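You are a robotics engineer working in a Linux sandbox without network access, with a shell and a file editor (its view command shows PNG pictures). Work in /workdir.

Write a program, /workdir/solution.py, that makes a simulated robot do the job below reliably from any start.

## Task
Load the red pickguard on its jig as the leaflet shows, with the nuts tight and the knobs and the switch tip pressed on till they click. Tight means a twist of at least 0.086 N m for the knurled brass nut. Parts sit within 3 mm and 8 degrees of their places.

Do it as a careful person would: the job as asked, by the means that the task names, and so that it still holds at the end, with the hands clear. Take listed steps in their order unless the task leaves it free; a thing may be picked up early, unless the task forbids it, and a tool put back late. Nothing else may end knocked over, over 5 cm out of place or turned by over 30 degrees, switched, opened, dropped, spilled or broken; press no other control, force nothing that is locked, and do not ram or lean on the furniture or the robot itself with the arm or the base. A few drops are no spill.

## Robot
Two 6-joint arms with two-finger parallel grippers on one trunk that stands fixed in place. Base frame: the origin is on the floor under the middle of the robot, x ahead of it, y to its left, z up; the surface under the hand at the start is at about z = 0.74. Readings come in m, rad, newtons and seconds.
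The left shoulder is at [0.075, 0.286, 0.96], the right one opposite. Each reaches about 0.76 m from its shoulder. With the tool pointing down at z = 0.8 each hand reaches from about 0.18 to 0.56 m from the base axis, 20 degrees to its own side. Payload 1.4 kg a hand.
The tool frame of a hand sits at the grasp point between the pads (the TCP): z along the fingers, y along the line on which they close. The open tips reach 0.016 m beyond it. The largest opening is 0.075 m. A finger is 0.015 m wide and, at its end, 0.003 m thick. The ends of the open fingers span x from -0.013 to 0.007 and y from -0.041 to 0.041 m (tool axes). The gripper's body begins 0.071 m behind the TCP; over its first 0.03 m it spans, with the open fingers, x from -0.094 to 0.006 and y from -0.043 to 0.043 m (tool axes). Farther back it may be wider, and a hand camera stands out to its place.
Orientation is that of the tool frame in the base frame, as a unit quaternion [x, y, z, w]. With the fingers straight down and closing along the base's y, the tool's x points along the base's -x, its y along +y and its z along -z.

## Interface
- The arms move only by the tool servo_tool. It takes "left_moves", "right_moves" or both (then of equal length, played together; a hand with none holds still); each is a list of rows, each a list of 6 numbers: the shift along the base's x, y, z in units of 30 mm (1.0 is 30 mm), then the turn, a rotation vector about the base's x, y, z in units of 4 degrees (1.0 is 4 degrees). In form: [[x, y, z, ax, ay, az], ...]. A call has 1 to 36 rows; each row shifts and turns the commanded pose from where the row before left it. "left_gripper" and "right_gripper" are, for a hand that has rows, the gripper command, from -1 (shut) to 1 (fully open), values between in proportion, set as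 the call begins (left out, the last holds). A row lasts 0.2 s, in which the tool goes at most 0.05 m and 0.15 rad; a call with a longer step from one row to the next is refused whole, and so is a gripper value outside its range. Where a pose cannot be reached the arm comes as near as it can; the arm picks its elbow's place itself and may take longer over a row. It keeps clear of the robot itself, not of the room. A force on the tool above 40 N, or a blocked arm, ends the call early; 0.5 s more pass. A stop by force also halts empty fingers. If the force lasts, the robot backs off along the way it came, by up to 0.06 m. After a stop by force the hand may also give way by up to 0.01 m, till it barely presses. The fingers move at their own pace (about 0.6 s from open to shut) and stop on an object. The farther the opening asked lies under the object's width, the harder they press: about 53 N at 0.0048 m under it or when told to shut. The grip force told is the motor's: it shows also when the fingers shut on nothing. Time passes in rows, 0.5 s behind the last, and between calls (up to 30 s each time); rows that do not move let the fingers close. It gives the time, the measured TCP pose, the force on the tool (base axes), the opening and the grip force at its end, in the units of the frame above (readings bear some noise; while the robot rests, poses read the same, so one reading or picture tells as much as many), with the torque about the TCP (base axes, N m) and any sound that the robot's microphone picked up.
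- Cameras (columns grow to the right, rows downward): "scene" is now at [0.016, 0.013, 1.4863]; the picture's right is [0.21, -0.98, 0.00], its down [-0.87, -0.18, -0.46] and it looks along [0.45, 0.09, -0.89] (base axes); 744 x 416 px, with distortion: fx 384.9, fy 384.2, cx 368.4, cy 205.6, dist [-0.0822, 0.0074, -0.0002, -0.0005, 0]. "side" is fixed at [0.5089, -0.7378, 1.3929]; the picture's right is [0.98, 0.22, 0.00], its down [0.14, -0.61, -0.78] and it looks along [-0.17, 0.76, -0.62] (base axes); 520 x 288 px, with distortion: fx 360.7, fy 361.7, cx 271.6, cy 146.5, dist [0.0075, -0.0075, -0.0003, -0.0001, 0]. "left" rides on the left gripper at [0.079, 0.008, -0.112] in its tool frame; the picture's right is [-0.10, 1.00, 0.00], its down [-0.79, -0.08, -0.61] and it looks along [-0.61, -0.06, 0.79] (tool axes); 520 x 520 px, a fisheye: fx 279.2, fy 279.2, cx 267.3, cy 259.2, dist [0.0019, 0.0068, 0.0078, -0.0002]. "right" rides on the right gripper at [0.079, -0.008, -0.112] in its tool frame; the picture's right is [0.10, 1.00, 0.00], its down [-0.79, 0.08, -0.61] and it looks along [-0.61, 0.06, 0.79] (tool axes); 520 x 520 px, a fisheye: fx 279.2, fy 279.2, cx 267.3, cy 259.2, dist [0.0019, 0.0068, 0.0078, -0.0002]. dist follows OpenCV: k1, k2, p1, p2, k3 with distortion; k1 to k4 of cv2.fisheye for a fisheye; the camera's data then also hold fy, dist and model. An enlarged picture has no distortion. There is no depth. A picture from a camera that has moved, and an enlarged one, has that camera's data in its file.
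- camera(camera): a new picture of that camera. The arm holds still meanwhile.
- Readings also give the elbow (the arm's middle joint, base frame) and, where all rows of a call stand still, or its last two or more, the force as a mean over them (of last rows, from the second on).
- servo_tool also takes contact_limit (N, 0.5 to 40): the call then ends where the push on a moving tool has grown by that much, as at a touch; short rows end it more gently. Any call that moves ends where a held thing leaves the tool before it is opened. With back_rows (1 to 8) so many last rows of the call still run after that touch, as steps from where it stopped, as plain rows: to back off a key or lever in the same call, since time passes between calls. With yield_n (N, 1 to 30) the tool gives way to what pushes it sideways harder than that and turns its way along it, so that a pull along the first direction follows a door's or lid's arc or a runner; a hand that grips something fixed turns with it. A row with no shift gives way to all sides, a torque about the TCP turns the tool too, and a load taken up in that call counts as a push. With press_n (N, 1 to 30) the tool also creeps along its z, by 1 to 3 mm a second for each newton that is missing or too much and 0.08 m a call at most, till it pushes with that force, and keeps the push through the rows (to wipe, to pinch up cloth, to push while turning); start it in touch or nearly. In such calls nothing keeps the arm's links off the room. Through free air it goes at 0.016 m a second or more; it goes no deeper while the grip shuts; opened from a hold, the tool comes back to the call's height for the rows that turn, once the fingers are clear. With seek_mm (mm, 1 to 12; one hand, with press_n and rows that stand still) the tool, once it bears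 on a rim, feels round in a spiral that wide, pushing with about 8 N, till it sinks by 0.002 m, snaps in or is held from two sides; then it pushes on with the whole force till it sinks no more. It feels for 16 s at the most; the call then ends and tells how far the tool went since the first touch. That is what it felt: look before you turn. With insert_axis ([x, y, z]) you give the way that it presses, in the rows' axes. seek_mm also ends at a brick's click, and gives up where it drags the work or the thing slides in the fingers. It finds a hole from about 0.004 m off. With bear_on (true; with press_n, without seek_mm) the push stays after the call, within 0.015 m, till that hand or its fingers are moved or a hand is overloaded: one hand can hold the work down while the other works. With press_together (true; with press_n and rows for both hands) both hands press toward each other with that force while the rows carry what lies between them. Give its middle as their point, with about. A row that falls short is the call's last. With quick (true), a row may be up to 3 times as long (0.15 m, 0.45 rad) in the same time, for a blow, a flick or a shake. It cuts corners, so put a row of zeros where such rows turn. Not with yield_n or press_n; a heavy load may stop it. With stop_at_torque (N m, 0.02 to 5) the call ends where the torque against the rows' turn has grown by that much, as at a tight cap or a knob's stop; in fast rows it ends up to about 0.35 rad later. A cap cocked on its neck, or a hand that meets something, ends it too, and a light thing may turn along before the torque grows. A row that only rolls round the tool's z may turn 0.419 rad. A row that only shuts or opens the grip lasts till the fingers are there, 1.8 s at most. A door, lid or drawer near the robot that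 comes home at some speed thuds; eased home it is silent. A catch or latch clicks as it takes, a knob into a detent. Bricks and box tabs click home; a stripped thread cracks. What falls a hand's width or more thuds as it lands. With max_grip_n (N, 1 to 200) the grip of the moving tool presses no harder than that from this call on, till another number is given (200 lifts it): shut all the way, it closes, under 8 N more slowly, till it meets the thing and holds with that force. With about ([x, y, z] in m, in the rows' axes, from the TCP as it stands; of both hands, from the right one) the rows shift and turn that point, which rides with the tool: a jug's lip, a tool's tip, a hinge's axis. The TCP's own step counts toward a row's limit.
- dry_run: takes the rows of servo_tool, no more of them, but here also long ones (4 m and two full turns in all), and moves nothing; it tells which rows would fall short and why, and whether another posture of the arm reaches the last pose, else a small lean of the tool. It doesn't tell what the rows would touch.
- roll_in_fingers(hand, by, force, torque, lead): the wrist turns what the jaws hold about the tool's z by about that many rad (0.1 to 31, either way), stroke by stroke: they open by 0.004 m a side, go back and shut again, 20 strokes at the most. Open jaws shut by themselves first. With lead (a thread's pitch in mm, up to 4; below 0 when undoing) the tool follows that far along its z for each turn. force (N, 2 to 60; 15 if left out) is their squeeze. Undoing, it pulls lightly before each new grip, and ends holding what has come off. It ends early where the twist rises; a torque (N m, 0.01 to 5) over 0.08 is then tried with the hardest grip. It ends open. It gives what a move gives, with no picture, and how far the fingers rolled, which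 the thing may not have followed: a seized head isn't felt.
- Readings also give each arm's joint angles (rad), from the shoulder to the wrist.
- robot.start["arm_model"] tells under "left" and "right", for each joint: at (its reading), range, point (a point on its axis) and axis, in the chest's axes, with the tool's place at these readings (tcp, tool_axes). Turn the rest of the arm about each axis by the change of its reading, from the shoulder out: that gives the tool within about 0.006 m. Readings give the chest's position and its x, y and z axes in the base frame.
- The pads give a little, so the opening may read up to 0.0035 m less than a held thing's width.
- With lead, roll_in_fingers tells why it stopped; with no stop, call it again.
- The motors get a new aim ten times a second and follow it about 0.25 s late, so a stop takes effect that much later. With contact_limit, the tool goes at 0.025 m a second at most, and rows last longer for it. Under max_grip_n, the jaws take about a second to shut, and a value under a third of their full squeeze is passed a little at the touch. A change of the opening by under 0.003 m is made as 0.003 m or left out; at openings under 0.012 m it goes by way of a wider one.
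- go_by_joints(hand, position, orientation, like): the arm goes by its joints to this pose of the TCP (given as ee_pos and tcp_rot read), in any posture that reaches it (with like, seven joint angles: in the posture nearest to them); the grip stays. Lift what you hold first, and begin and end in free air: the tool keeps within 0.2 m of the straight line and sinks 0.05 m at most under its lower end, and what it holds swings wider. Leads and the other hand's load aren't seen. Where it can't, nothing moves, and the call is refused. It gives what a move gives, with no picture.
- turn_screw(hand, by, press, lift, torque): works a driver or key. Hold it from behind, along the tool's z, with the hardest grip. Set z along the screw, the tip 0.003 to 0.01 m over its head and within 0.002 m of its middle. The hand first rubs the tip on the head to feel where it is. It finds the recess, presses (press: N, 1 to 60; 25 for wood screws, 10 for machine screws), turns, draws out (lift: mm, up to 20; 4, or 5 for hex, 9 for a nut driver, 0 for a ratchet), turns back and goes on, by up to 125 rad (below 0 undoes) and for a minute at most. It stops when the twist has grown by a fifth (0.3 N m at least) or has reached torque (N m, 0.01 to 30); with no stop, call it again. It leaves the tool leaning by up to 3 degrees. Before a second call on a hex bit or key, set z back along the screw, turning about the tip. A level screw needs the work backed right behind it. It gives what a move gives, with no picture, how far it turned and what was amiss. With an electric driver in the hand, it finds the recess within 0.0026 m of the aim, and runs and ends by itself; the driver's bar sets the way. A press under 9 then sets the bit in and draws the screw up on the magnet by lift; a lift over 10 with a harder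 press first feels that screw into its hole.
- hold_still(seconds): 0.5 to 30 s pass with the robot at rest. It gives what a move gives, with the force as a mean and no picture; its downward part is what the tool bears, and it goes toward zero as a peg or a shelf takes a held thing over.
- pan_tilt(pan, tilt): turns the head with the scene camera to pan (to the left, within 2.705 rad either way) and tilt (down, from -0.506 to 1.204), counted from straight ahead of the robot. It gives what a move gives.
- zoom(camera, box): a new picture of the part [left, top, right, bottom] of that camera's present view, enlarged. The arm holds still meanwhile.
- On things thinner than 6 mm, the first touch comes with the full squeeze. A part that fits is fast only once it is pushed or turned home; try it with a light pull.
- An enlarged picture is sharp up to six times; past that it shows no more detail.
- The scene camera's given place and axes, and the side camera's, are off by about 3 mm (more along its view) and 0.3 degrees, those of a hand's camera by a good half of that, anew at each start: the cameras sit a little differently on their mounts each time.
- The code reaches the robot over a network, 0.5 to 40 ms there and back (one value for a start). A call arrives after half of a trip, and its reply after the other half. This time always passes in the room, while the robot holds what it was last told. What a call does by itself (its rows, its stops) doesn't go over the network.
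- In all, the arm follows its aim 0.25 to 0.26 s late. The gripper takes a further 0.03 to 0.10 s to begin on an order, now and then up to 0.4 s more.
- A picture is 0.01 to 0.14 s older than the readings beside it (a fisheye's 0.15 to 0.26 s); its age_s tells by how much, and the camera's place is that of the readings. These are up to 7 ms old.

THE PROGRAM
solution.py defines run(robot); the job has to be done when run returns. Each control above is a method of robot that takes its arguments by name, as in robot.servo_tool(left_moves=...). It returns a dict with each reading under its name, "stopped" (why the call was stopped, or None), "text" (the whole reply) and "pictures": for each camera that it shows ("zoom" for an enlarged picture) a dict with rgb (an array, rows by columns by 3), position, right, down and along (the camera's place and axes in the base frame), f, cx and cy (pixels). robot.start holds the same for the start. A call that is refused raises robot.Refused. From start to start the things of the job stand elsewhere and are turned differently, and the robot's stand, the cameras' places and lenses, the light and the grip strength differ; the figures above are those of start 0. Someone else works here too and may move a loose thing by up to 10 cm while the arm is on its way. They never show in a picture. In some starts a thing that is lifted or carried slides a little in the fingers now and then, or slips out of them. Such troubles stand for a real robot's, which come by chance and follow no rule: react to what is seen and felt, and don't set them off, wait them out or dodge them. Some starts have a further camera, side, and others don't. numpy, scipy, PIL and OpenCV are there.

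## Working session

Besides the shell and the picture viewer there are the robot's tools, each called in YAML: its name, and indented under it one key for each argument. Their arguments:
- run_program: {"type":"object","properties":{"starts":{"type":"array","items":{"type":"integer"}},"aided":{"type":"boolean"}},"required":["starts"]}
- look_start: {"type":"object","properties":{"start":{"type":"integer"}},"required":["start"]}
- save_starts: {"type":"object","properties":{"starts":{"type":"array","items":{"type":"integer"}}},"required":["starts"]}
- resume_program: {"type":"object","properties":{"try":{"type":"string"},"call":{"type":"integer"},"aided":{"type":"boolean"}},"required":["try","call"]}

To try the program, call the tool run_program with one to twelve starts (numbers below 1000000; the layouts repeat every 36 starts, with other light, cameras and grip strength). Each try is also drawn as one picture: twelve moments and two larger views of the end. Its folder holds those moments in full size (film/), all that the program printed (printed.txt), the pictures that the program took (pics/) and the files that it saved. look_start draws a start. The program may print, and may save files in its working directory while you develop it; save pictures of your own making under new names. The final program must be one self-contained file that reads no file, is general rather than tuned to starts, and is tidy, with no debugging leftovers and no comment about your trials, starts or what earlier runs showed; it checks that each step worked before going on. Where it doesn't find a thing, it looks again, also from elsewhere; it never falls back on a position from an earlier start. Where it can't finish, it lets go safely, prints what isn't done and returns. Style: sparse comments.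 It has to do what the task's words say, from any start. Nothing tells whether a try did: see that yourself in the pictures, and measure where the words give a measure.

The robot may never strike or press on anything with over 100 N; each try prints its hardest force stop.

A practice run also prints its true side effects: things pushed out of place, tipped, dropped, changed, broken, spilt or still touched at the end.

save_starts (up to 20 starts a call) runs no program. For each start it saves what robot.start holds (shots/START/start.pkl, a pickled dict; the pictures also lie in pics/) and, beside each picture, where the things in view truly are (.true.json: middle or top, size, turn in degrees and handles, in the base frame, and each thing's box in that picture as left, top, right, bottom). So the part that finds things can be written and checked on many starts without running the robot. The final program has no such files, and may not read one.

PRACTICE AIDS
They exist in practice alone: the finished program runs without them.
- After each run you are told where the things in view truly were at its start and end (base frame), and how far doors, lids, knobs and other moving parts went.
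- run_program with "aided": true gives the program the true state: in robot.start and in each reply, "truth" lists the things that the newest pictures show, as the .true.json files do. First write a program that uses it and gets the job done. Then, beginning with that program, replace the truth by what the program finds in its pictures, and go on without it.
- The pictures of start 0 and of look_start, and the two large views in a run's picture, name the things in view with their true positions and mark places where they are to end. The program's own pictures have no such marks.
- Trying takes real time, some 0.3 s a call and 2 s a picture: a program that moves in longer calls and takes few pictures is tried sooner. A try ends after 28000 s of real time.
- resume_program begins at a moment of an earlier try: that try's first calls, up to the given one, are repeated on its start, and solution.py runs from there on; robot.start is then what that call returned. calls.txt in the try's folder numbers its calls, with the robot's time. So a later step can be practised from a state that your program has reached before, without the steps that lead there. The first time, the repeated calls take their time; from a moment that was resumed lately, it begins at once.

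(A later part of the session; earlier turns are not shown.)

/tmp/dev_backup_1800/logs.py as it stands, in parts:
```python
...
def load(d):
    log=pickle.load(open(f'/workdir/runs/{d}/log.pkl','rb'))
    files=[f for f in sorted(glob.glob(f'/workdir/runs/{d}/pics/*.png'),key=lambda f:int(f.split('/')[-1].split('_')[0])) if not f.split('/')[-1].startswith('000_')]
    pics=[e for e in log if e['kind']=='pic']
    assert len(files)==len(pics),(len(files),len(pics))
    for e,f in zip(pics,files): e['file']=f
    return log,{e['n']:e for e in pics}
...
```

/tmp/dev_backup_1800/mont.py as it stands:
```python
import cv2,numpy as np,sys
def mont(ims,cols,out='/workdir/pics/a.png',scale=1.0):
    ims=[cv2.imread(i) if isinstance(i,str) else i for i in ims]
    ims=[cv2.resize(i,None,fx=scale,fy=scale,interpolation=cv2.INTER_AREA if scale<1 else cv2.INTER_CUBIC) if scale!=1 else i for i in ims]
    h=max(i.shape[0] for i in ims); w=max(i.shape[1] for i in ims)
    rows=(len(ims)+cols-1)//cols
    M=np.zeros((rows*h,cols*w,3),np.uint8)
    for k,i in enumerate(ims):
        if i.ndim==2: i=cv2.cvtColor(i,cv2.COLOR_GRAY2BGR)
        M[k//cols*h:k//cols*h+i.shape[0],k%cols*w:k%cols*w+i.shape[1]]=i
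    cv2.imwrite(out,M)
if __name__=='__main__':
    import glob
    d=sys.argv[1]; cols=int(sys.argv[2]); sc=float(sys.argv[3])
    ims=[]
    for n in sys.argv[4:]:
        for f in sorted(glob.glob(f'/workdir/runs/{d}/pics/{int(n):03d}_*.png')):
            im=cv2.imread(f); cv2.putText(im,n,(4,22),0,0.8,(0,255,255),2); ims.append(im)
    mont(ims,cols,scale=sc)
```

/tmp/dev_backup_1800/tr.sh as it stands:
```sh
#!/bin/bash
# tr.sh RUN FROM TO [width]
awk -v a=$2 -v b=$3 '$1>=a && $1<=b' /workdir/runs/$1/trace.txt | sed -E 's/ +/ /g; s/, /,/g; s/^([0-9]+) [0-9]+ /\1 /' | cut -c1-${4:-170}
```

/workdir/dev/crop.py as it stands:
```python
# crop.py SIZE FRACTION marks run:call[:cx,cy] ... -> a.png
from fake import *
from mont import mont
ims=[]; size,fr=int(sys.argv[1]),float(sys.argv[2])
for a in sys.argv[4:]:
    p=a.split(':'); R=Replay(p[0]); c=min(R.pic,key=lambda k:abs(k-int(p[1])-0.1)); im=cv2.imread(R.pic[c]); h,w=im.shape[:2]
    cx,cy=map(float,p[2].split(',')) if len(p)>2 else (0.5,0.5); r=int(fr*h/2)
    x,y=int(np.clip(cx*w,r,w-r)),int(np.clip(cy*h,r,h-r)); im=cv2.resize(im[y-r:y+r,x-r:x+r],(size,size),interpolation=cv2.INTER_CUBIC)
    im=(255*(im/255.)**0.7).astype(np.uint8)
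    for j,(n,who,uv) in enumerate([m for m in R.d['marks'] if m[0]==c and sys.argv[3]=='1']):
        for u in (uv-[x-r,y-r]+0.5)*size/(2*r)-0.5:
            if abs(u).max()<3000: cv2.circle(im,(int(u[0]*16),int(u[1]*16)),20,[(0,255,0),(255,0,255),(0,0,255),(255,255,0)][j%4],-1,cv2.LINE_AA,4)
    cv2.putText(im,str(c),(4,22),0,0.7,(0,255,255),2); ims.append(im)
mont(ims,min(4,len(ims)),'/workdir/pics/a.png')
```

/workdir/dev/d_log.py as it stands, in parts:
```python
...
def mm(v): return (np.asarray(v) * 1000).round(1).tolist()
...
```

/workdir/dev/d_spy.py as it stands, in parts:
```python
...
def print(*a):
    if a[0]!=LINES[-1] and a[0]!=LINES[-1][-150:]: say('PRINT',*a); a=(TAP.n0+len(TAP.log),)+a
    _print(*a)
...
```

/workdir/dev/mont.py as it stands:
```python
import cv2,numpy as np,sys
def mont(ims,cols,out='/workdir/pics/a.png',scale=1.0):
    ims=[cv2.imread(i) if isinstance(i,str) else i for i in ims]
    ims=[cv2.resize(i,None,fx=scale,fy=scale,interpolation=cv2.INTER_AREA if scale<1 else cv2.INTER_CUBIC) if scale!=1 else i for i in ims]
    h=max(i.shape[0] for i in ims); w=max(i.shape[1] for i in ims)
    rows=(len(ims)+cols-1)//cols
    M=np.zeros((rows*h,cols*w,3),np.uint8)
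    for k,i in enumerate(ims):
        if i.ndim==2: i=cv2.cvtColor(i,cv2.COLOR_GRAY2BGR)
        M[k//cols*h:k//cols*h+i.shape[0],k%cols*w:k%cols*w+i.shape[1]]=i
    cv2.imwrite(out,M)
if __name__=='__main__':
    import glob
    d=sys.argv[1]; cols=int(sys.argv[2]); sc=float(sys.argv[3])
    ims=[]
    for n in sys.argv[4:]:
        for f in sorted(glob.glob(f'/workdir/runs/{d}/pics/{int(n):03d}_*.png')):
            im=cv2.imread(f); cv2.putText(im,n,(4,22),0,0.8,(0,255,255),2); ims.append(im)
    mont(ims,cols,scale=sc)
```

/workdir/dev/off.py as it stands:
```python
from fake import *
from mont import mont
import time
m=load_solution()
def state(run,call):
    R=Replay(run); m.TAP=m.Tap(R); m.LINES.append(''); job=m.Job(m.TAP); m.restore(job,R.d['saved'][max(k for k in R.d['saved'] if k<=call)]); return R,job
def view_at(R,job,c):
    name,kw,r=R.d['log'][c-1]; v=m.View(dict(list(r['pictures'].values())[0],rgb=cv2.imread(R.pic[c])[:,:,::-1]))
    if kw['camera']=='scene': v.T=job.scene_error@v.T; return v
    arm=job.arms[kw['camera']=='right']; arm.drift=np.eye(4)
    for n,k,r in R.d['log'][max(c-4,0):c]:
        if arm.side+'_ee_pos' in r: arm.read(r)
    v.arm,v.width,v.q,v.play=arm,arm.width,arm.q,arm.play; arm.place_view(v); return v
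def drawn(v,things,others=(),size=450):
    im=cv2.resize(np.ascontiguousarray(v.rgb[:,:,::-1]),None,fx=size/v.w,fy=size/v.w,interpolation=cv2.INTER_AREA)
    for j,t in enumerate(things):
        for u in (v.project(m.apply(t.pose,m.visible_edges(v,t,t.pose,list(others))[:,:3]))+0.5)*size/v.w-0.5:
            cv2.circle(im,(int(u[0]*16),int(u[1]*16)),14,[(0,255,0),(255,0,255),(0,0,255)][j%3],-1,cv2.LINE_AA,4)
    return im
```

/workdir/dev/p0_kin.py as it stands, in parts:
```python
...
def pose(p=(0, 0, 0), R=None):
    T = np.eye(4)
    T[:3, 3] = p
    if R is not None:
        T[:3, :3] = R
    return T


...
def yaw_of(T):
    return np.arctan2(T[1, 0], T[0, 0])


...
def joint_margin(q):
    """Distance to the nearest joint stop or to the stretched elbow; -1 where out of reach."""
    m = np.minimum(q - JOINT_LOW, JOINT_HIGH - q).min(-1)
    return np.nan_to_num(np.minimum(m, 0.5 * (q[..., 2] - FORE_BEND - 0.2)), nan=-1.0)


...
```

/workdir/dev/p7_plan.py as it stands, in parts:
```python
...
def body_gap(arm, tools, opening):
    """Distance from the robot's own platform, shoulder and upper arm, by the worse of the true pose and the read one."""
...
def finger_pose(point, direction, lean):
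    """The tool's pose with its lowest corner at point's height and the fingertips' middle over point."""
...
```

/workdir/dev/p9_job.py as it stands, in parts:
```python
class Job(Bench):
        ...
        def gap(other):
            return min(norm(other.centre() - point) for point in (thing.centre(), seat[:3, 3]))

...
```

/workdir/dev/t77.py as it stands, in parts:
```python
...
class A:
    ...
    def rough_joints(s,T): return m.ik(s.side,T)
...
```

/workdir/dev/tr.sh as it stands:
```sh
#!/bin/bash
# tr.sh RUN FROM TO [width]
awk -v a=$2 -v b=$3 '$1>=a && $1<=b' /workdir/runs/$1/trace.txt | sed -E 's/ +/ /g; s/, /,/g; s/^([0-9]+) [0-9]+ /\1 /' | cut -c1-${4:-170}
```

```bash
cd /workdir/dev; cat d_spy.py | head -80; cat t79.py
```

```text
spy(Arm,'calibrate',lambda s,r,*a:'%.2f %s'%(r,(s.model*1000).round(0).astype(int).tolist() if len(a[0])>7 else ''))
spy(Arm,'settle',lambda s,r,T,hold=np.eye(4),*a,**k:'err %s at %s'%(mm(r),dd(T,s.tool()@hold)))
spy(Arm,'move',lambda s,r,T,*a,**k:dd(T,s.tool()))
spy(Arm,'grip',lambda s,r,*a,**k:mm(s.width))
spy(Arm,'swing',lambda s,r,T,axis,angle,force=0,*a,**k:'%s %.2f twist %.2f w %s %s'%(r,angle,s.twist,mm(s.width),dd(turned(T,angle,axis),s.tool())))
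spy(Arm,'steady_twist',lambda s,r:'%.3f'%r)
spy(Job,'descend',lambda s,r,arm,level,f:'f %s above %s z %s F %s %s'%(f,mm((arm.tool()@s.hold)[2,3]-level),mm((arm.tool()@s.hold)[2,3]-JIG_TOP),TAP.log[-1][2].get(arm.side+'_ft_force'),arm.heard))
_feel=Arm.feel
def feel(s,goal,hold,*a,**k):
    st=Arm.step; T=[]
    def step(s,*a): st(s,*a); T.append('%.1f,%.1f,%.1f'%tuple(((s.tool()@hold)-goal)[:3,3]*1000))
    Arm.step=step
    try: r=_feel(s,goal,hold,*a,**k)
    finally: Arm.step=st
    if a[-1]!=1: say('   feel',r,' '.join(T),dd(goal,s.tool()@hold).split('] ')[1]); return r
Arm.feel=feel
spy(Job,'sight',lambda s,r,arm,p,*a,**k:('part-point %s'%mm(s.load.pose[:3,3]-p)+' %.1f'%np.degrees(wrap(yaw_of(s.load.pose),PI/18)) if s.load.kind is not GUARD else 'guard '+dd(s.jig.pose,s.load.pose)) if s.load else '')
def listing(s): return ' '.join('%s(%.0f,%.0f,%.0f|%.0f)'%(t.kind.name[:7],*t.pose[:3,3]*1000,np.degrees(yaw_of(t.pose))) for t in s.loose+list(s.fixtures.values()))+' MISSING %s'%s.missing()
spy(Job,'survey',lambda s,r:'jig %s '%mm(s.jig.pose[:3,3])+listing(s))
spy(Job,'look_round',lambda s,r,*a:listing(s))
spy(Job,'inspect',lambda s,r,t,*a:'%s %s %.0f'%(t.kind.name,mm(t.pose[:3,3]),np.degrees(yaw_of(t.pose))))
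spy(Job,'slide',lambda s,r,t:'SLID')
spy(Job,'stand_up',lambda s,r,*a:'STOOD')
spy(Job,'put_aside',lambda s,r,*a:'ASIDE')
spy(Job,'resume',lambda s,r,*a:'RESUMED')
spy(Job,'check_seated',lambda s,r:'SEATED %s %s'%(s.mounted[-1].name,dd(s.mounted[-1].seat,s.mounted[-1].pose)))
_pick=Job.grasp
def pick(s,leg,thing):
    say('PICK',thing.kind.name,leg.arm.side,mm(thing.pose[:3,3]),'w',mm(leg.width),'lean %.0f'%np.degrees(np.arcsin(-leg.grasp[2,0])),'final' if leg.final else 'via %s'%mm(leg.goal[:2,3])); return _pick(s,leg,thing)
Job.grasp=pick
_do=Job.do
def do(s,step):
    snapshot(s); say('STEP',len(s.mounted),step.kind.name)
    try: return _do(s,step)
    except Exception as e: say('FAILED',repr(e),'' if isinstance(e,Failed) else traceback.format_exc()[-900:]); raise
Job.do=do
_print=print
def print(*a):
    if a[0]!=LINES[-1] and a[0]!=LINES[-1][-150:]: say('PRINT',*a); a=(TAP.n0+len(TAP.log),)+a
    _print(*a)
_bear=Arm.bear
def bear(s,path,forces,point,*a):
    import sys; r=_bear(s,path,forces,point,*a)
    if sys._getframe(1).f_code.co_name=='slide': say('   bear',r,'%.1f'%np.max(forces),mm(apply(s.tool(),point)),TAP.log[-1][2].get(s.side+'_ft_force'))
    return r
Arm.bear=bear
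spy(Arm,'touch',lambda s,r,goal,hold:'%s %s'%(r,dd(goal,s.tool()@hold)))
spy(Arm,'find_fingers',lambda s,r,v:s.tips_seen is not None and mm(s.tips_seen-FINGERTIP))
_gauge=Job.gauge
def gauge(s,arm,*a): h=s.hold; r=_gauge(s,arm,*a); say('   gauge',mm(s.hold[:3,3]-h[:3,3])); return r
spy(Job,'find_lever',lambda s,r,v,t:'LEVER '+dd(t.seat,t.pose))
Job.gauge=gauge
_held=Job.see_held
def held(s,view,wide=False):
    h=s.hold; QUIET.add('see_held')
    f=_held(s,view,wide); F=pose((0,0,0.01)); say('   see_held sup %.2f n %d'%(f.support,f.count),dd(np.eye(4),inv(F)@s.hold@inv(h)@F))
    MARKS.append((view.call,'see_held',view.project(apply(s.load.pose,visible_edges(view,s.load,s.load.pose,s.things())[:,:3])).astype(np.float32))); return f
Job.see_held=held
def tell(t): return '%s%s %s tilt %.0f'%('PROPPED ' if t.is_propped() else '',t.kind.name,mm(t.centre()),np.degrees(np.arccos(t.kind.rest[2,2])) if t.is_propped() else 0)
spy(Job,'any_way',lambda s,r,*a:'%s sup %.2f'%(tell(r[0]),r[1]))
spy(Job,'at_rest',lambda s,r,*a:'%s sup %.2f'%(tell(r[0]),r[1]))
spy(Job,'find_guard',lambda s,r,*a:[(mm(t.pose[:3,3]),np.degrees(rotvec(t.pose[:3,:3])).round(1).tolist()) for t in s.loose if t.kind is GUARD])
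from off import *
ims=[]
for run,c,at,yaw,z in (('041_start150',519,(255,38),0,740),('041_start150',558,(329,-259),0,740),('041_start147',609,(504,-32),0.6,770),('041_start122',589,(389,70),1.4,770),('041_start149',554,(378,117),0.7,770)):
    R,job=state(run,c); v=view_at(R,job,c)
    if run.endswith('149'): at=job.jig.pose[:2,3]*1000+[5,-68]
    job.loose=[t for t in job.loose if t.name!='switch']; t=m.Thing(m.SWITCH,m.flat_pose(at[0]/1000,at[1]/1000,z/1000,yaw)); job.loose.append(t)
    f,s=job.at_rest(v,t,0.014); g=m.tones(v,0.7)[...,2]-v.arm.wood[2]
    ins=m.silhouette(v,f.shape,f.pose)>0
    print(run,c,f.kind.name,m.mm(f.pose[:3,3]),round(s,2),'green p1,p5',np.percentile(g,[1,5,30]).round(2).tolist(),(m.tones(v,0.7)[ins].mean(0)-v.arm.wood).round(2).tolist(),m.colour_misfit(v,f,v.arm.wood))
    ims.append(drawn(v,[f],size=380))
cv2.imwrite('/workdir/pics/a.png',np.hstack(ims))
```

```bash
cd /workdir/dev; python - <<'E'
import json,glob,os
for s in range(18):
    fs=glob.glob('/workdir/shots/%d/pics/*scene*.true.json'%s)+glob.glob('/workdir/shots/%d/pics/*.true.json'%s)
    if not fs: continue
    seen={}
    for f in fs:
        d=json.load(open(f)); d=d if isinstance(d,list) else d.get('things',d)
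        for t in d:
            p=t.get('middle') or t.get('top'); seen[t['name']+str([round(x,3) for x in p])]=(t['name'],[round(x*1000) for x in p])
    near=sorted([v for v in seen.values() if v[1][0]<215],key=lambda v:v[1][0])
    print(s,len(seen),near)
E
./tr.sh 042_start180 1075 1125 190 | cut -c1-190 | head -70
```

```text
1076 steady_twist (3) 0.245
1078 grip (1) 24.8
1079 move (1) [0.1,-0.1,-0.7] [0.1,-0.0,0.0]
1080 fit fit_mounted sup 0.65 n 123 [-0.9,-0.6,0.7] [-0.0,0.0,-0.1]
1080 sight (1) 
1080 fit check_seated sup 0.57 n 62 [0.3,-0.3,1.2] [0.3,-0.5,-0.0]
1080 fit refit sup 0.57 n 61 [0.2,-0.3,-0.0] [0.0,-0.0,-0.0]
1080 check_seated (1) SEATED nut [0.2,-0.3,-4.5] [0.0,0.0,-60.1]
1080 STEP 14 nut
1082 grip (1) 0.0
1084 fit match sup 0.73 n 78 [1.8,-0.8,2.8] [0.2,0.1,0.2]
1084 fit match sup 0.73 n 78 [1.7,-2.4,2.7] [0.2,0.1,0.2]
1085 move (1) [3.4,2.4,0.6] [0.2,-0.5,0.1]
1086 bear True 3.0 [182.1,-129.0,742.0] [-0.2,-0.7,2.0]
1087 bear True 3.0 [184.2,-135.6,742.0] [0.6,1.7,1.8]
1088 bear True 3.0 [185.9,-144.5,741.8] [0.5,1.9,1.3]
1089 move (1) [0.6,0.7,-0.0] [0.0,0.0,0.0]
1093 fit match sup 0.18 n 76 [0.3,0.6,-0.0] [-0.0,-0.0,-0.0]
1093 fit match sup 0.56 n 76 [-0.1,0.1,0.0] [0.0,0.0,-0.2]
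1093 fit match sup 0.15 n 78 [-1.0,-1.3,0.0] [0.0,-0.0,1.5]
1093 fit match sup 0.37 n 78 [-0.4,1.3,0.1] [-0.0,-0.0,0.3]
1093 fit match sup 0.31 n 78 [-0.1,0.2,-0.0] [-0.0,-0.0,-2.0]
1093 fit match sup 0.33 n 32 [-0.8,1.3,-0.0] [-0.0,0.0,-1.5]
1093 at_rest (0) nut [174.9,-149.9,742.5] tilt 0 sup 0.56
1093 inspect (4) nut [174.9,-149.9,740.0] 0
1093 slide (13) SLID
1095 grip (1) 0.0
1097 fit match sup 0.75 n 78 [1.5,-1.1,2.6] [0.2,0.1,-0.3]
1097 fit match sup 0.75 n 78 [1.4,-2.3,2.5] [0.2,0.1,-0.3]
1098 move (1) [0.6,-0.5,-0.3] [-0.1,0.1,0.2]
1099 bear True 3.0 [180.5,-131.3,742.0] [1.4,0.0,2.9]
1100 bear True 3.0 [182.5,-137.3,742.1] [1.0,2.3,1.8]
1101 bear True 3.0 [184.7,-145.8,741.9] [0.5,2.0,2.0]
1102 move (1) [0.4,0.6,-0.3] [0.0,-0.0,0.1]
1106 fit match sup 0.20 n 76 [-0.5,-0.2,-0.0] [0.0,-0.0,-0.0]
1106 fit match sup 0.53 n 76 [0.1,-0.2,0.1] [0.0,0.0,0.2]
1106 fit match sup 0.17 n 78 [-0.7,0.7,0.0] [-0.0,-0.0,2.1]
1106 fit match sup 0.36 n 78 [-0.4,0.0,0.1] [-0.0,-0.0,0.3]
1106 fit match sup 0.35 n 78 [-0.9,-0.7,0.0] [0.0,0.0,1.3]
1106 fit match sup 0.35 n 78 [0.0,0.4,0.0] [0.0,-0.0,0.0]
1106 at_rest (0) nut [173.1,-152.7,742.6] tilt 0 sup 0.53
1106 inspect (4) nut [173.1,-152.7,740.1] -0
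1106 slide (13) SLID
1108 grip (1) 0.0
1110 fit match sup 0.43 n 78 [-0.1,0.7,-0.7] [-0.0,-0.0,-0.1]
1110 fit match sup 0.77 n 78 [1.5,-2.1,2.4] [0.1,0.1,-0.3]
1111 move (1) [-0.6,-0.3,0.1] [-0.1,0.1,0.1]
1112 bear True 3.0 [177.2,-133.7,742.0] [-1.2,0.3,2.2]
1113 bear True 3.0 [179.6,-139.8,741.9] [0.5,2.0,1.0]
1114 bear True 3.0 [181.6,-147.7,741.5] [-0.1,3.1,1.8]
1115 move (1) [1.0,0.9,-0.5] [0.1,-0.1,0.1]
1118 fit match sup 0.18 n 76 [0.0,0.2,0.0] [0.0,-0.0,0.0]
1118 fit match sup 0.54 n 76 [0.1,-0.1,-0.2] [-0.0,-0.0,0.3]
1118 fit match sup 0.16 n 78 [0.1,-0.4,0.0] [0.0,-0.0,0.4]
1118 fit match sup 0.38 n 78 [-0.4,-0.3,-0.1] [0.0,0.1,0.7]
1118 fit match sup 0.41 n 78 [0.0,-0.1,-0.1] [-0.0,-0.0,1.0]
1118 fit match sup 0.33 n 78 [0.3,-0.3,0.1] [0.0,-0.0,-2.9]
1118 at_rest (0) nut [171.4,-154.8,742.3] tilt 0 sup 0.54
1118 inspect (3) nut [171.4,-154.8,739.8] -0
1118 slide (12) SLID
1120 grip (1) 0.0
1122 fit match sup 0.77 n 78 [1.3,-1.4,2.8] [0.1,0.1,-0.1]
1122 fit match sup 0.70 n 78 [0.6,-0.9,1.2] [0.1,0.0,-0.1]
1123 move (1) [0.0,-0.3,0.0] [0.3,0.1,-0.1]
1124 bear True 3.0 [178.7,-135.3,741.9] [-0.5,-0.4,2.8]
1125 bear True 3.0 [180.4,-141.8,741.8] [1.3,1.2,1.0]Traceback (most recent call last):
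  File "<stdin>", line 9, in <module>
TypeError: 'NoneType' object is not iterable
```

```bash
cd /workdir/dev; ls /workdir/shots | tr '\n' ' '; ls /workdir/shots/0/pics; head -c 600 /workdir/shots/0/pics/*scene*.true.json; python crop.py 450 1.0 0 042_start180:1084 042_start180:1093 042_start180:1097 2>&1 | tail -3
```

```text
0 1 10 11 12 13 14 15 16 17 2 3 4 5 6 7 8 9 000_left.json
000_left.png
000_left.true.json
000_right.json
000_right.png
000_right.true.json
000_scene.json
000_scene.png
000_scene.true.json
000_side.json
000_side.png
000_side.true.json
{"time_s": 0.0, "things": [{"name": "red pickguard", "centre": [0.336, 0.334, 0.763], "size": [0.202, 0.278, 0.002], "yaw": -89.0, "tilt": 0, "foot_top_z": [0.762, 0.764], "box": [194, 145, 300, 273]}, {"name": "bare single coil", "centre": [0.489, -0.122, 0.749], "size": [0.084, 0.021, 0.019], "yaw": -69.0, "tilt": 0, "foot_top_z": [0.74, 0.759], "box": [451, 178, 473, 191]}, {"name": "cream coil cover", "centre": [0.674, -0.242, 0.749], "size": [0.07, 0.019, 0.018], "yaw": 7.0, "tilt": 0, "foot_top_z": [0.74, 0.758]}, {"name": "new potentiometer", "centre": [0.387, -0.071, 0.758], "size": [0
```

```bash
cd /workdir/dev; python - <<'E'
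import json,glob,os
for s in range(18):
    seen={}
    for f in glob.glob('/workdir/shots/%d/pics/*.true.json'%s):
        for t in json.load(open(f))['things']:
            p=t.get('centre')
            if p: seen[t['name']+str([round(x,3) for x in p])]=(t['name'].split()[-1],[round(x*1000) for x in p[:2]])
    near=sorted([v for v in seen.values() if v[1][0]<225],key=lambda v:v[1][0])
    g=[v[1] for v in seen.values() if v[0]=='pickguard']
    print(s,len(seen),g,near)
E
```

```text
0 16 [[336, 334]] [('nut', [170, -149]), ('potentiometer', [180, -272]), ('nut', [194, -32]), ('switch', [195, 403])]
1 16 [[422, 382]] []
2 16 [[461, 425]] []
3 16 [[471, 296]] []
4 16 [[476, 254]] []
5 16 [[382, 466]] [('switch', [174, 515]), ('potentiometer', [193, -162])]
6 16 [[422, 332]] [('nut', [214, -66]), ('switch', [216, 121])]
7 16 [[422, 232]] []
8 16 [[467, 322]] []
9 16 [[519, 225]] []
10 16 [[425, 381]] []
11 16 [[436, 378]] [('knob', [209, -145])]
12 16 [[416, 270]] []
13 16 [[479, 279]] []
14 16 [[418, 280]] [('nut', [220, 48])]
15 16 [[525, 278]] []
16 16 [[475, 349]] []
17 16 [[522, 432]] []
```

View /workdir/pics/a.png

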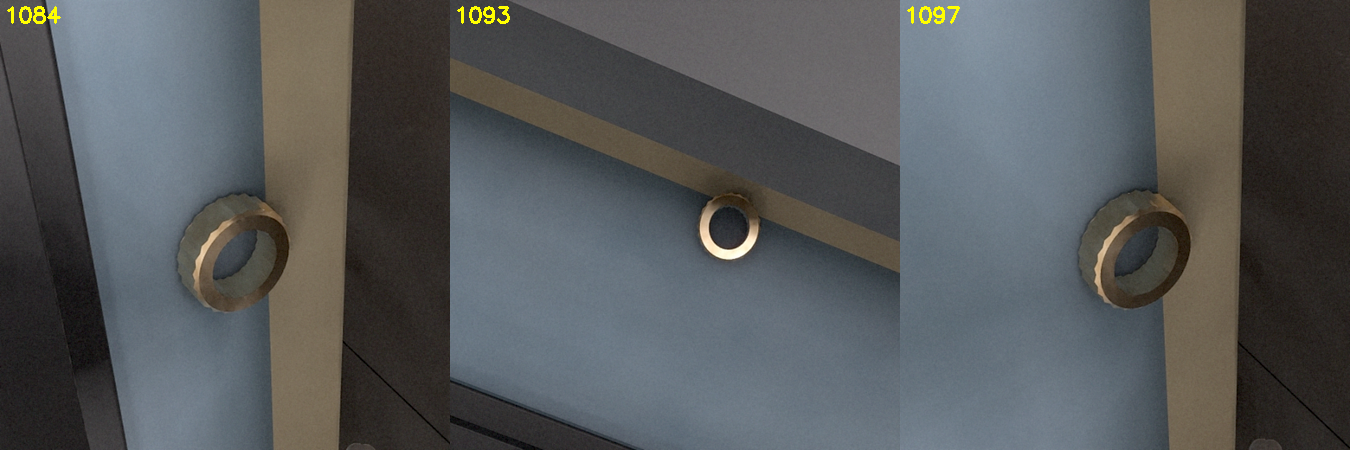

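```bash
cd /workdir/dev; cat > t80.py <<'E'
from off import *
R,job=state('042_start180',1080)
nut=[t for t in job.loose if t.name=='nut'][0]; print(m.mm(nut.pose[:3,3]), [(k,m.mm(t.pose[:3,3]),np.degrees(m.yaw_of(t.pose))) for k,t in job.fixtures.items()])
print([(t.name,m.mm(t.pose[:3,3])) for t in job.loose])
relief=job.relief(nut); P=nut.pose[:3,3]
for arm in job.arms:
    rows=[]
    for d in np.radians(np.arange(0,360,5)):
        for l in np.radians(np.arange(-70,62,3)):
            rows.append((d,l,m.finger_pose(P+[0,0,0.0006],d,l)))
    T=np.array([r[2] for r in rows]); q=arm.rough_joints(T); mar=m.joint_margin(q)
    k=np.flatnonzero(mar>0.0); print(arm.side,len(k))
    if not len(k): continue
    for op in (0.0275,0.022):
        room=relief.room(T[k],op); gap=m.body_gap(arm,T[k],op); ab=m.pose((0,0,0.028))@T[k]; gap2=m.body_gap(arm,ab,op); mar2=m.joint_margin(arm.rough_joints(ab))
        score=np.minimum.reduce([room+0.0005+0.003,gap-0.002,mar[k]/10])
        for i in np.argsort(-score)[:8]:
            print(op,'dir %.0f lean %.0f'%(np.degrees(rows[k[i]][0]),np.degrees(rows[k[i]][1])),'room %.1f gap %.1f gap_above %.1f margin %.2f %.2f'%(room[i]*1e3,gap[i]*1e3,gap2[i]*1e3,mar[k[i]],mar2[i]),q[k[i]].round(2))
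E
python t80.py
```

```text
[175.5, -148.3, 740.0] [('stand', [344.0, 336.4, 760.8], np.float64(1.332191471119763)), ('leaflet', [557.5, 95.5, 740.1], np.float64(-0.6209852499422109)), ('bar', [211.3, -149.1, 740.0], np.float64(89.87453196852888))]
[('nut', [175.5, -148.3, 740.0]), ('knob', [590.2, -194.4, 740.0]), ('knob', [322.1, -179.6, 740.0]), ('knob', [256.5, -183.2, 740.0]), ('switch tip', [407.8, 233.5, 740.0])]
left 1436
0.0275 dir 85 lean -16 room -2.3 gap 3.5 gap_above -2.7 margin 0.24 0.23 [-1.2  1.2  0.9  1.1 -0.3  1.1]
0.0275 dir 90 lean -16 room -2.3 gap 4.6 gap_above -2.4 margin 0.29 0.28 [-1.2  1.1  1.   1.  -0.3  1.2]
0.0275 dir 90 lean -19 room -3.4 gap 6.6 gap_above -1.4 margin 0.26 0.25 [-1.2  1.2  1.   1.1 -0.3  1.2]
0.0275 dir 85 lean -19 room -3.4 gap 4.7 gap_above -1.8 margin 0.21 0.20 [-1.2  1.2  0.9  1.2 -0.3  1.1]
0.0275 dir 95 lean -19 room -3.4 gap 3.9 gap_above -3.2 margin 0.31 0.30 [-1.1  1.1  1.1  1.  -0.3  1.3]
0.0275 dir 90 lean -13 room -1.2 gap 1.5 gap_above -4.0 margin 0.31 0.30 [-1.2  1.1  1.1  1.  -0.2  1.2]
0.0275 dir 95 lean -16 room -2.3 gap 1.4 gap_above -4.2 margin 0.33 0.32 [-1.2  1.1  1.1  1.  -0.3  1.3]
0.0275 dir 85 lean -13 room -1.2 gap 1.2 gap_above -4.3 margin 0.27 0.26 [-1.2  1.1  1.   1.1 -0.2  1.1]
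0.022 dir 90 lean -16 room -2.3 gap 4.7 gap_above -2.3 margin 0.29 0.28 [-1.2  1.1  1.   1.  -0.3  1.2]
0.022 dir 85 lean -16 room -2.3 gap 3.6 gap_above -2.6 margin 0.24 0.23 [-1.2  1.2  0.9  1.1 -0.3  1.1]
0.022 dir 85 lean -19 room -3.4 gap 4.9 gap_above -1.7 margin 0.21 0.20 [-1.2  1.2  0.9  1.2 -0.3  1.1]
0.022 dir 90 lean -19 room -3.4 gap 6.6 gap_above -1.2 margin 0.26 0.25 [-1.2  1.2  1.   1.1 -0.3  1.2]
0.022 dir 80 lean -19 room -3.4 gap 2.9 gap_above -4.0 margin 0.15 0.13 [-1.2  1.3  0.7  1.2 -0.3  1. ]
0.022 dir 95 lean -19 room -3.4 gap 4.3 gap_above -2.8 margin 0.31 0.30 [-1.1  1.1  1.1  1.  -0.3  1.3]
0.022 dir 95 lean -16 room -2.3 gap 1.7 gap_above -3.9 margin 0.33 0.32 [-1.2  1.1  1.1  1.  -0.3  1.3]
0.022 dir 90 lean -13 room -1.2 gap 1.6 gap_above -3.9 margin 0.31 0.30 [-1.2  1.1  1.1  1.  -0.2  1.2]
right 2016
0.0275 dir 90 lean -10 room -0.1 gap 6.4 gap_above 1.9 margin 0.61 0.63 [ 0.7  0.4  2.5  0.5  0.2 -0.7]
0.0275 dir 85 lean -10 room -0.1 gap 5.8 gap_above 1.3 margin 0.59 0.61 [ 0.6  0.4  2.5  0.4  0.2 -0.7]
0.0275 dir 95 lean -10 room -0.1 gap 5.6 gap_above 0.2 margin 0.63 0.65 [ 0.7  0.4  2.4  0.5  0.2 -0.6]
0.0275 dir 95 lean -13 room -1.2 gap 7.3 gap_above 0.9 margin 0.67 0.69 [ 0.7  0.5  2.4  0.5  0.2 -0.6]
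0.0275 dir 85 lean -13 room -1.2 gap 7.7 gap_above 1.1 margin 0.63 0.65 [ 0.6  0.4  2.4  0.5  0.2 -0.7]
0.0275 dir 90 lean -13 room -1.2 gap 8.6 gap_above 2.3 margin 0.65 0.67 [ 0.6  0.4  2.4  0.5  0.2 -0.6]
0.0275 dir 90 lean -7 room 0.6 gap 3.9 gap_above 0.9 margin 0.57 0.59 [ 0.7  0.3  2.5  0.4  0.1 -0.7]
0.0275 dir 95 lean -7 room 0.6 gap 3.8 gap_above 0.1 margin 0.58 0.61 [ 0.7  0.4  2.5  0.4  0.1 -0.6]
0.022 dir 85 lean -10 room -0.1 gap 6.1 gap_above 1.3 margin 0.59 0.61 [ 0.6  0.4  2.5  0.4  0.2 -0.7]
0.022 dir 90 lean -10 room -0.1 gap 6.4 gap_above 1.9 margin 0.61 0.63 [ 0.7  0.4  2.5  0.5  0.2 -0.7]
0.022 dir 95 lean -10 room -0.1 gap 5.8 gap_above 0.4 margin 0.63 0.65 [ 0.7  0.4  2.4  0.5  0.2 -0.6]
0.022 dir 85 lean -13 room -1.2 gap 7.9 gap_above 1.1 margin 0.63 0.65 [ 0.6  0.4  2.4  0.5  0.2 -0.7]
0.022 dir 90 lean -13 room -1.2 gap 8.6 gap_above 2.3 margin 0.65 0.67 [ 0.6  0.4  2.4  0.5  0.2 -0.6]
0.022 dir 95 lean -13 room -1.2 gap 7.5 gap_above 1.0 margin 0.67 0.69 [ 0.7  0.5  2.4  0.5  0.2 -0.6]
0.022 dir 100 lean -13 room -1.2 gap 5.2 gap_above 0.0 margin 0.69 0.71 [ 0.7  0.5  2.4  0.5  0.2 -0.5]
0.022 dir 80 lean -13 room -1.2 gap 5.6 gap_above 0.8 margin 0.60 0.62 [ 0.6  0.4  2.5  0.5  0.2 -0.8]
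```

```bash
cd /workdir/dev; grep -n "HOVER" p*.py | cut -c1-170; cat d_main.py; grep -n "SLAB" p*.py | cut -c1-150
```

```text
p7_plan.py:8:HOVER = 0.028
p7_plan.py:124:def ease(arm, tools, openings, relief, rise=HOVER, least_bend=0.62):
p9_job.py:62:        self.travel(arm, above(thing.pose @ leg.grasp, HOVER), gape(leg.width))
p9_job.py:91:            arm.move(above(arm.tool(), HOVER), still=2)
p9_job.py:109:        arm.move(above(arm.tool(), HOVER), 0.008, still=2)
p9_job.py:113:        self.travel(arm, above(goal, HOVER) @ inv(self.hold))
p9_job.py:121:        self.lift_to(arm, min((arm.tool() @ self.hold)[2, 3] + HOVER, JIG_TOP + 0.05))
p9_job.py:147:        self.travel(arm, above(T, HOVER), 0.0)
p9_job.py:157:        arm.move(above(arm.tool(), HOVER), 0.008)
p9_job.py:290:        self.travel(arm, above(first, HOVER), 0.027)
p9_job.py:331:        arm.move(above(arm.tool(), HOVER), 0.008, still=2)
_run=run
def run(robot): harness(robot,_run)
p4_things.py:75:SLAB = Shape([prism(rectangle(-200, 163, -435, 435), 798, 863)], step=500)
p5_find.py:6:    hidden = SLAB.hides(eye, pts)
p5_g_detect.py:84:    hidden = silhouette(flat, SLAB, np.eye(4))
p7_plan.py:5:SLAB_LOW, SLAB_HIGH = np.array([-0.3, -0.435, 0.798]), np.array([0.163, 0.435, 0.863])
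p7_plan.py:59:        outside = np.maximum(SLAB_LOW - pts, pts - SLAB_HIGH)
p7_plan.py:120:    share = np.minimum((SLAB_HIGH[2] - tips[:, 2]) / np.maximum(sights[:, 2], 0.001), 1)
p7_plan.py:121:    return (np.abs(tips + share[:, None] * sights)[:, :2] < SLAB_HIGH[:2] + 0.012).all(1)
p8_job.py:120:        uv = wide.project(raised(grid[grid[:, 0] > SLAB_HIGH[0] + 0.02], TABLE))
p8_job.py:181:        return np.any([SLAB.hides(eye, pts)] + [thing.shape.hides(apply(inv(thing.pose), eye), apply(inv(thing.pose), pts))
p9_job.py:10:        room = np.minimum(room, 0.06) * (pts[:, 0] > SLAB_HIGH[0] + 0.05) - np.linalg.norm(kind.shape.corners[:, :2], axis=1).max()
```

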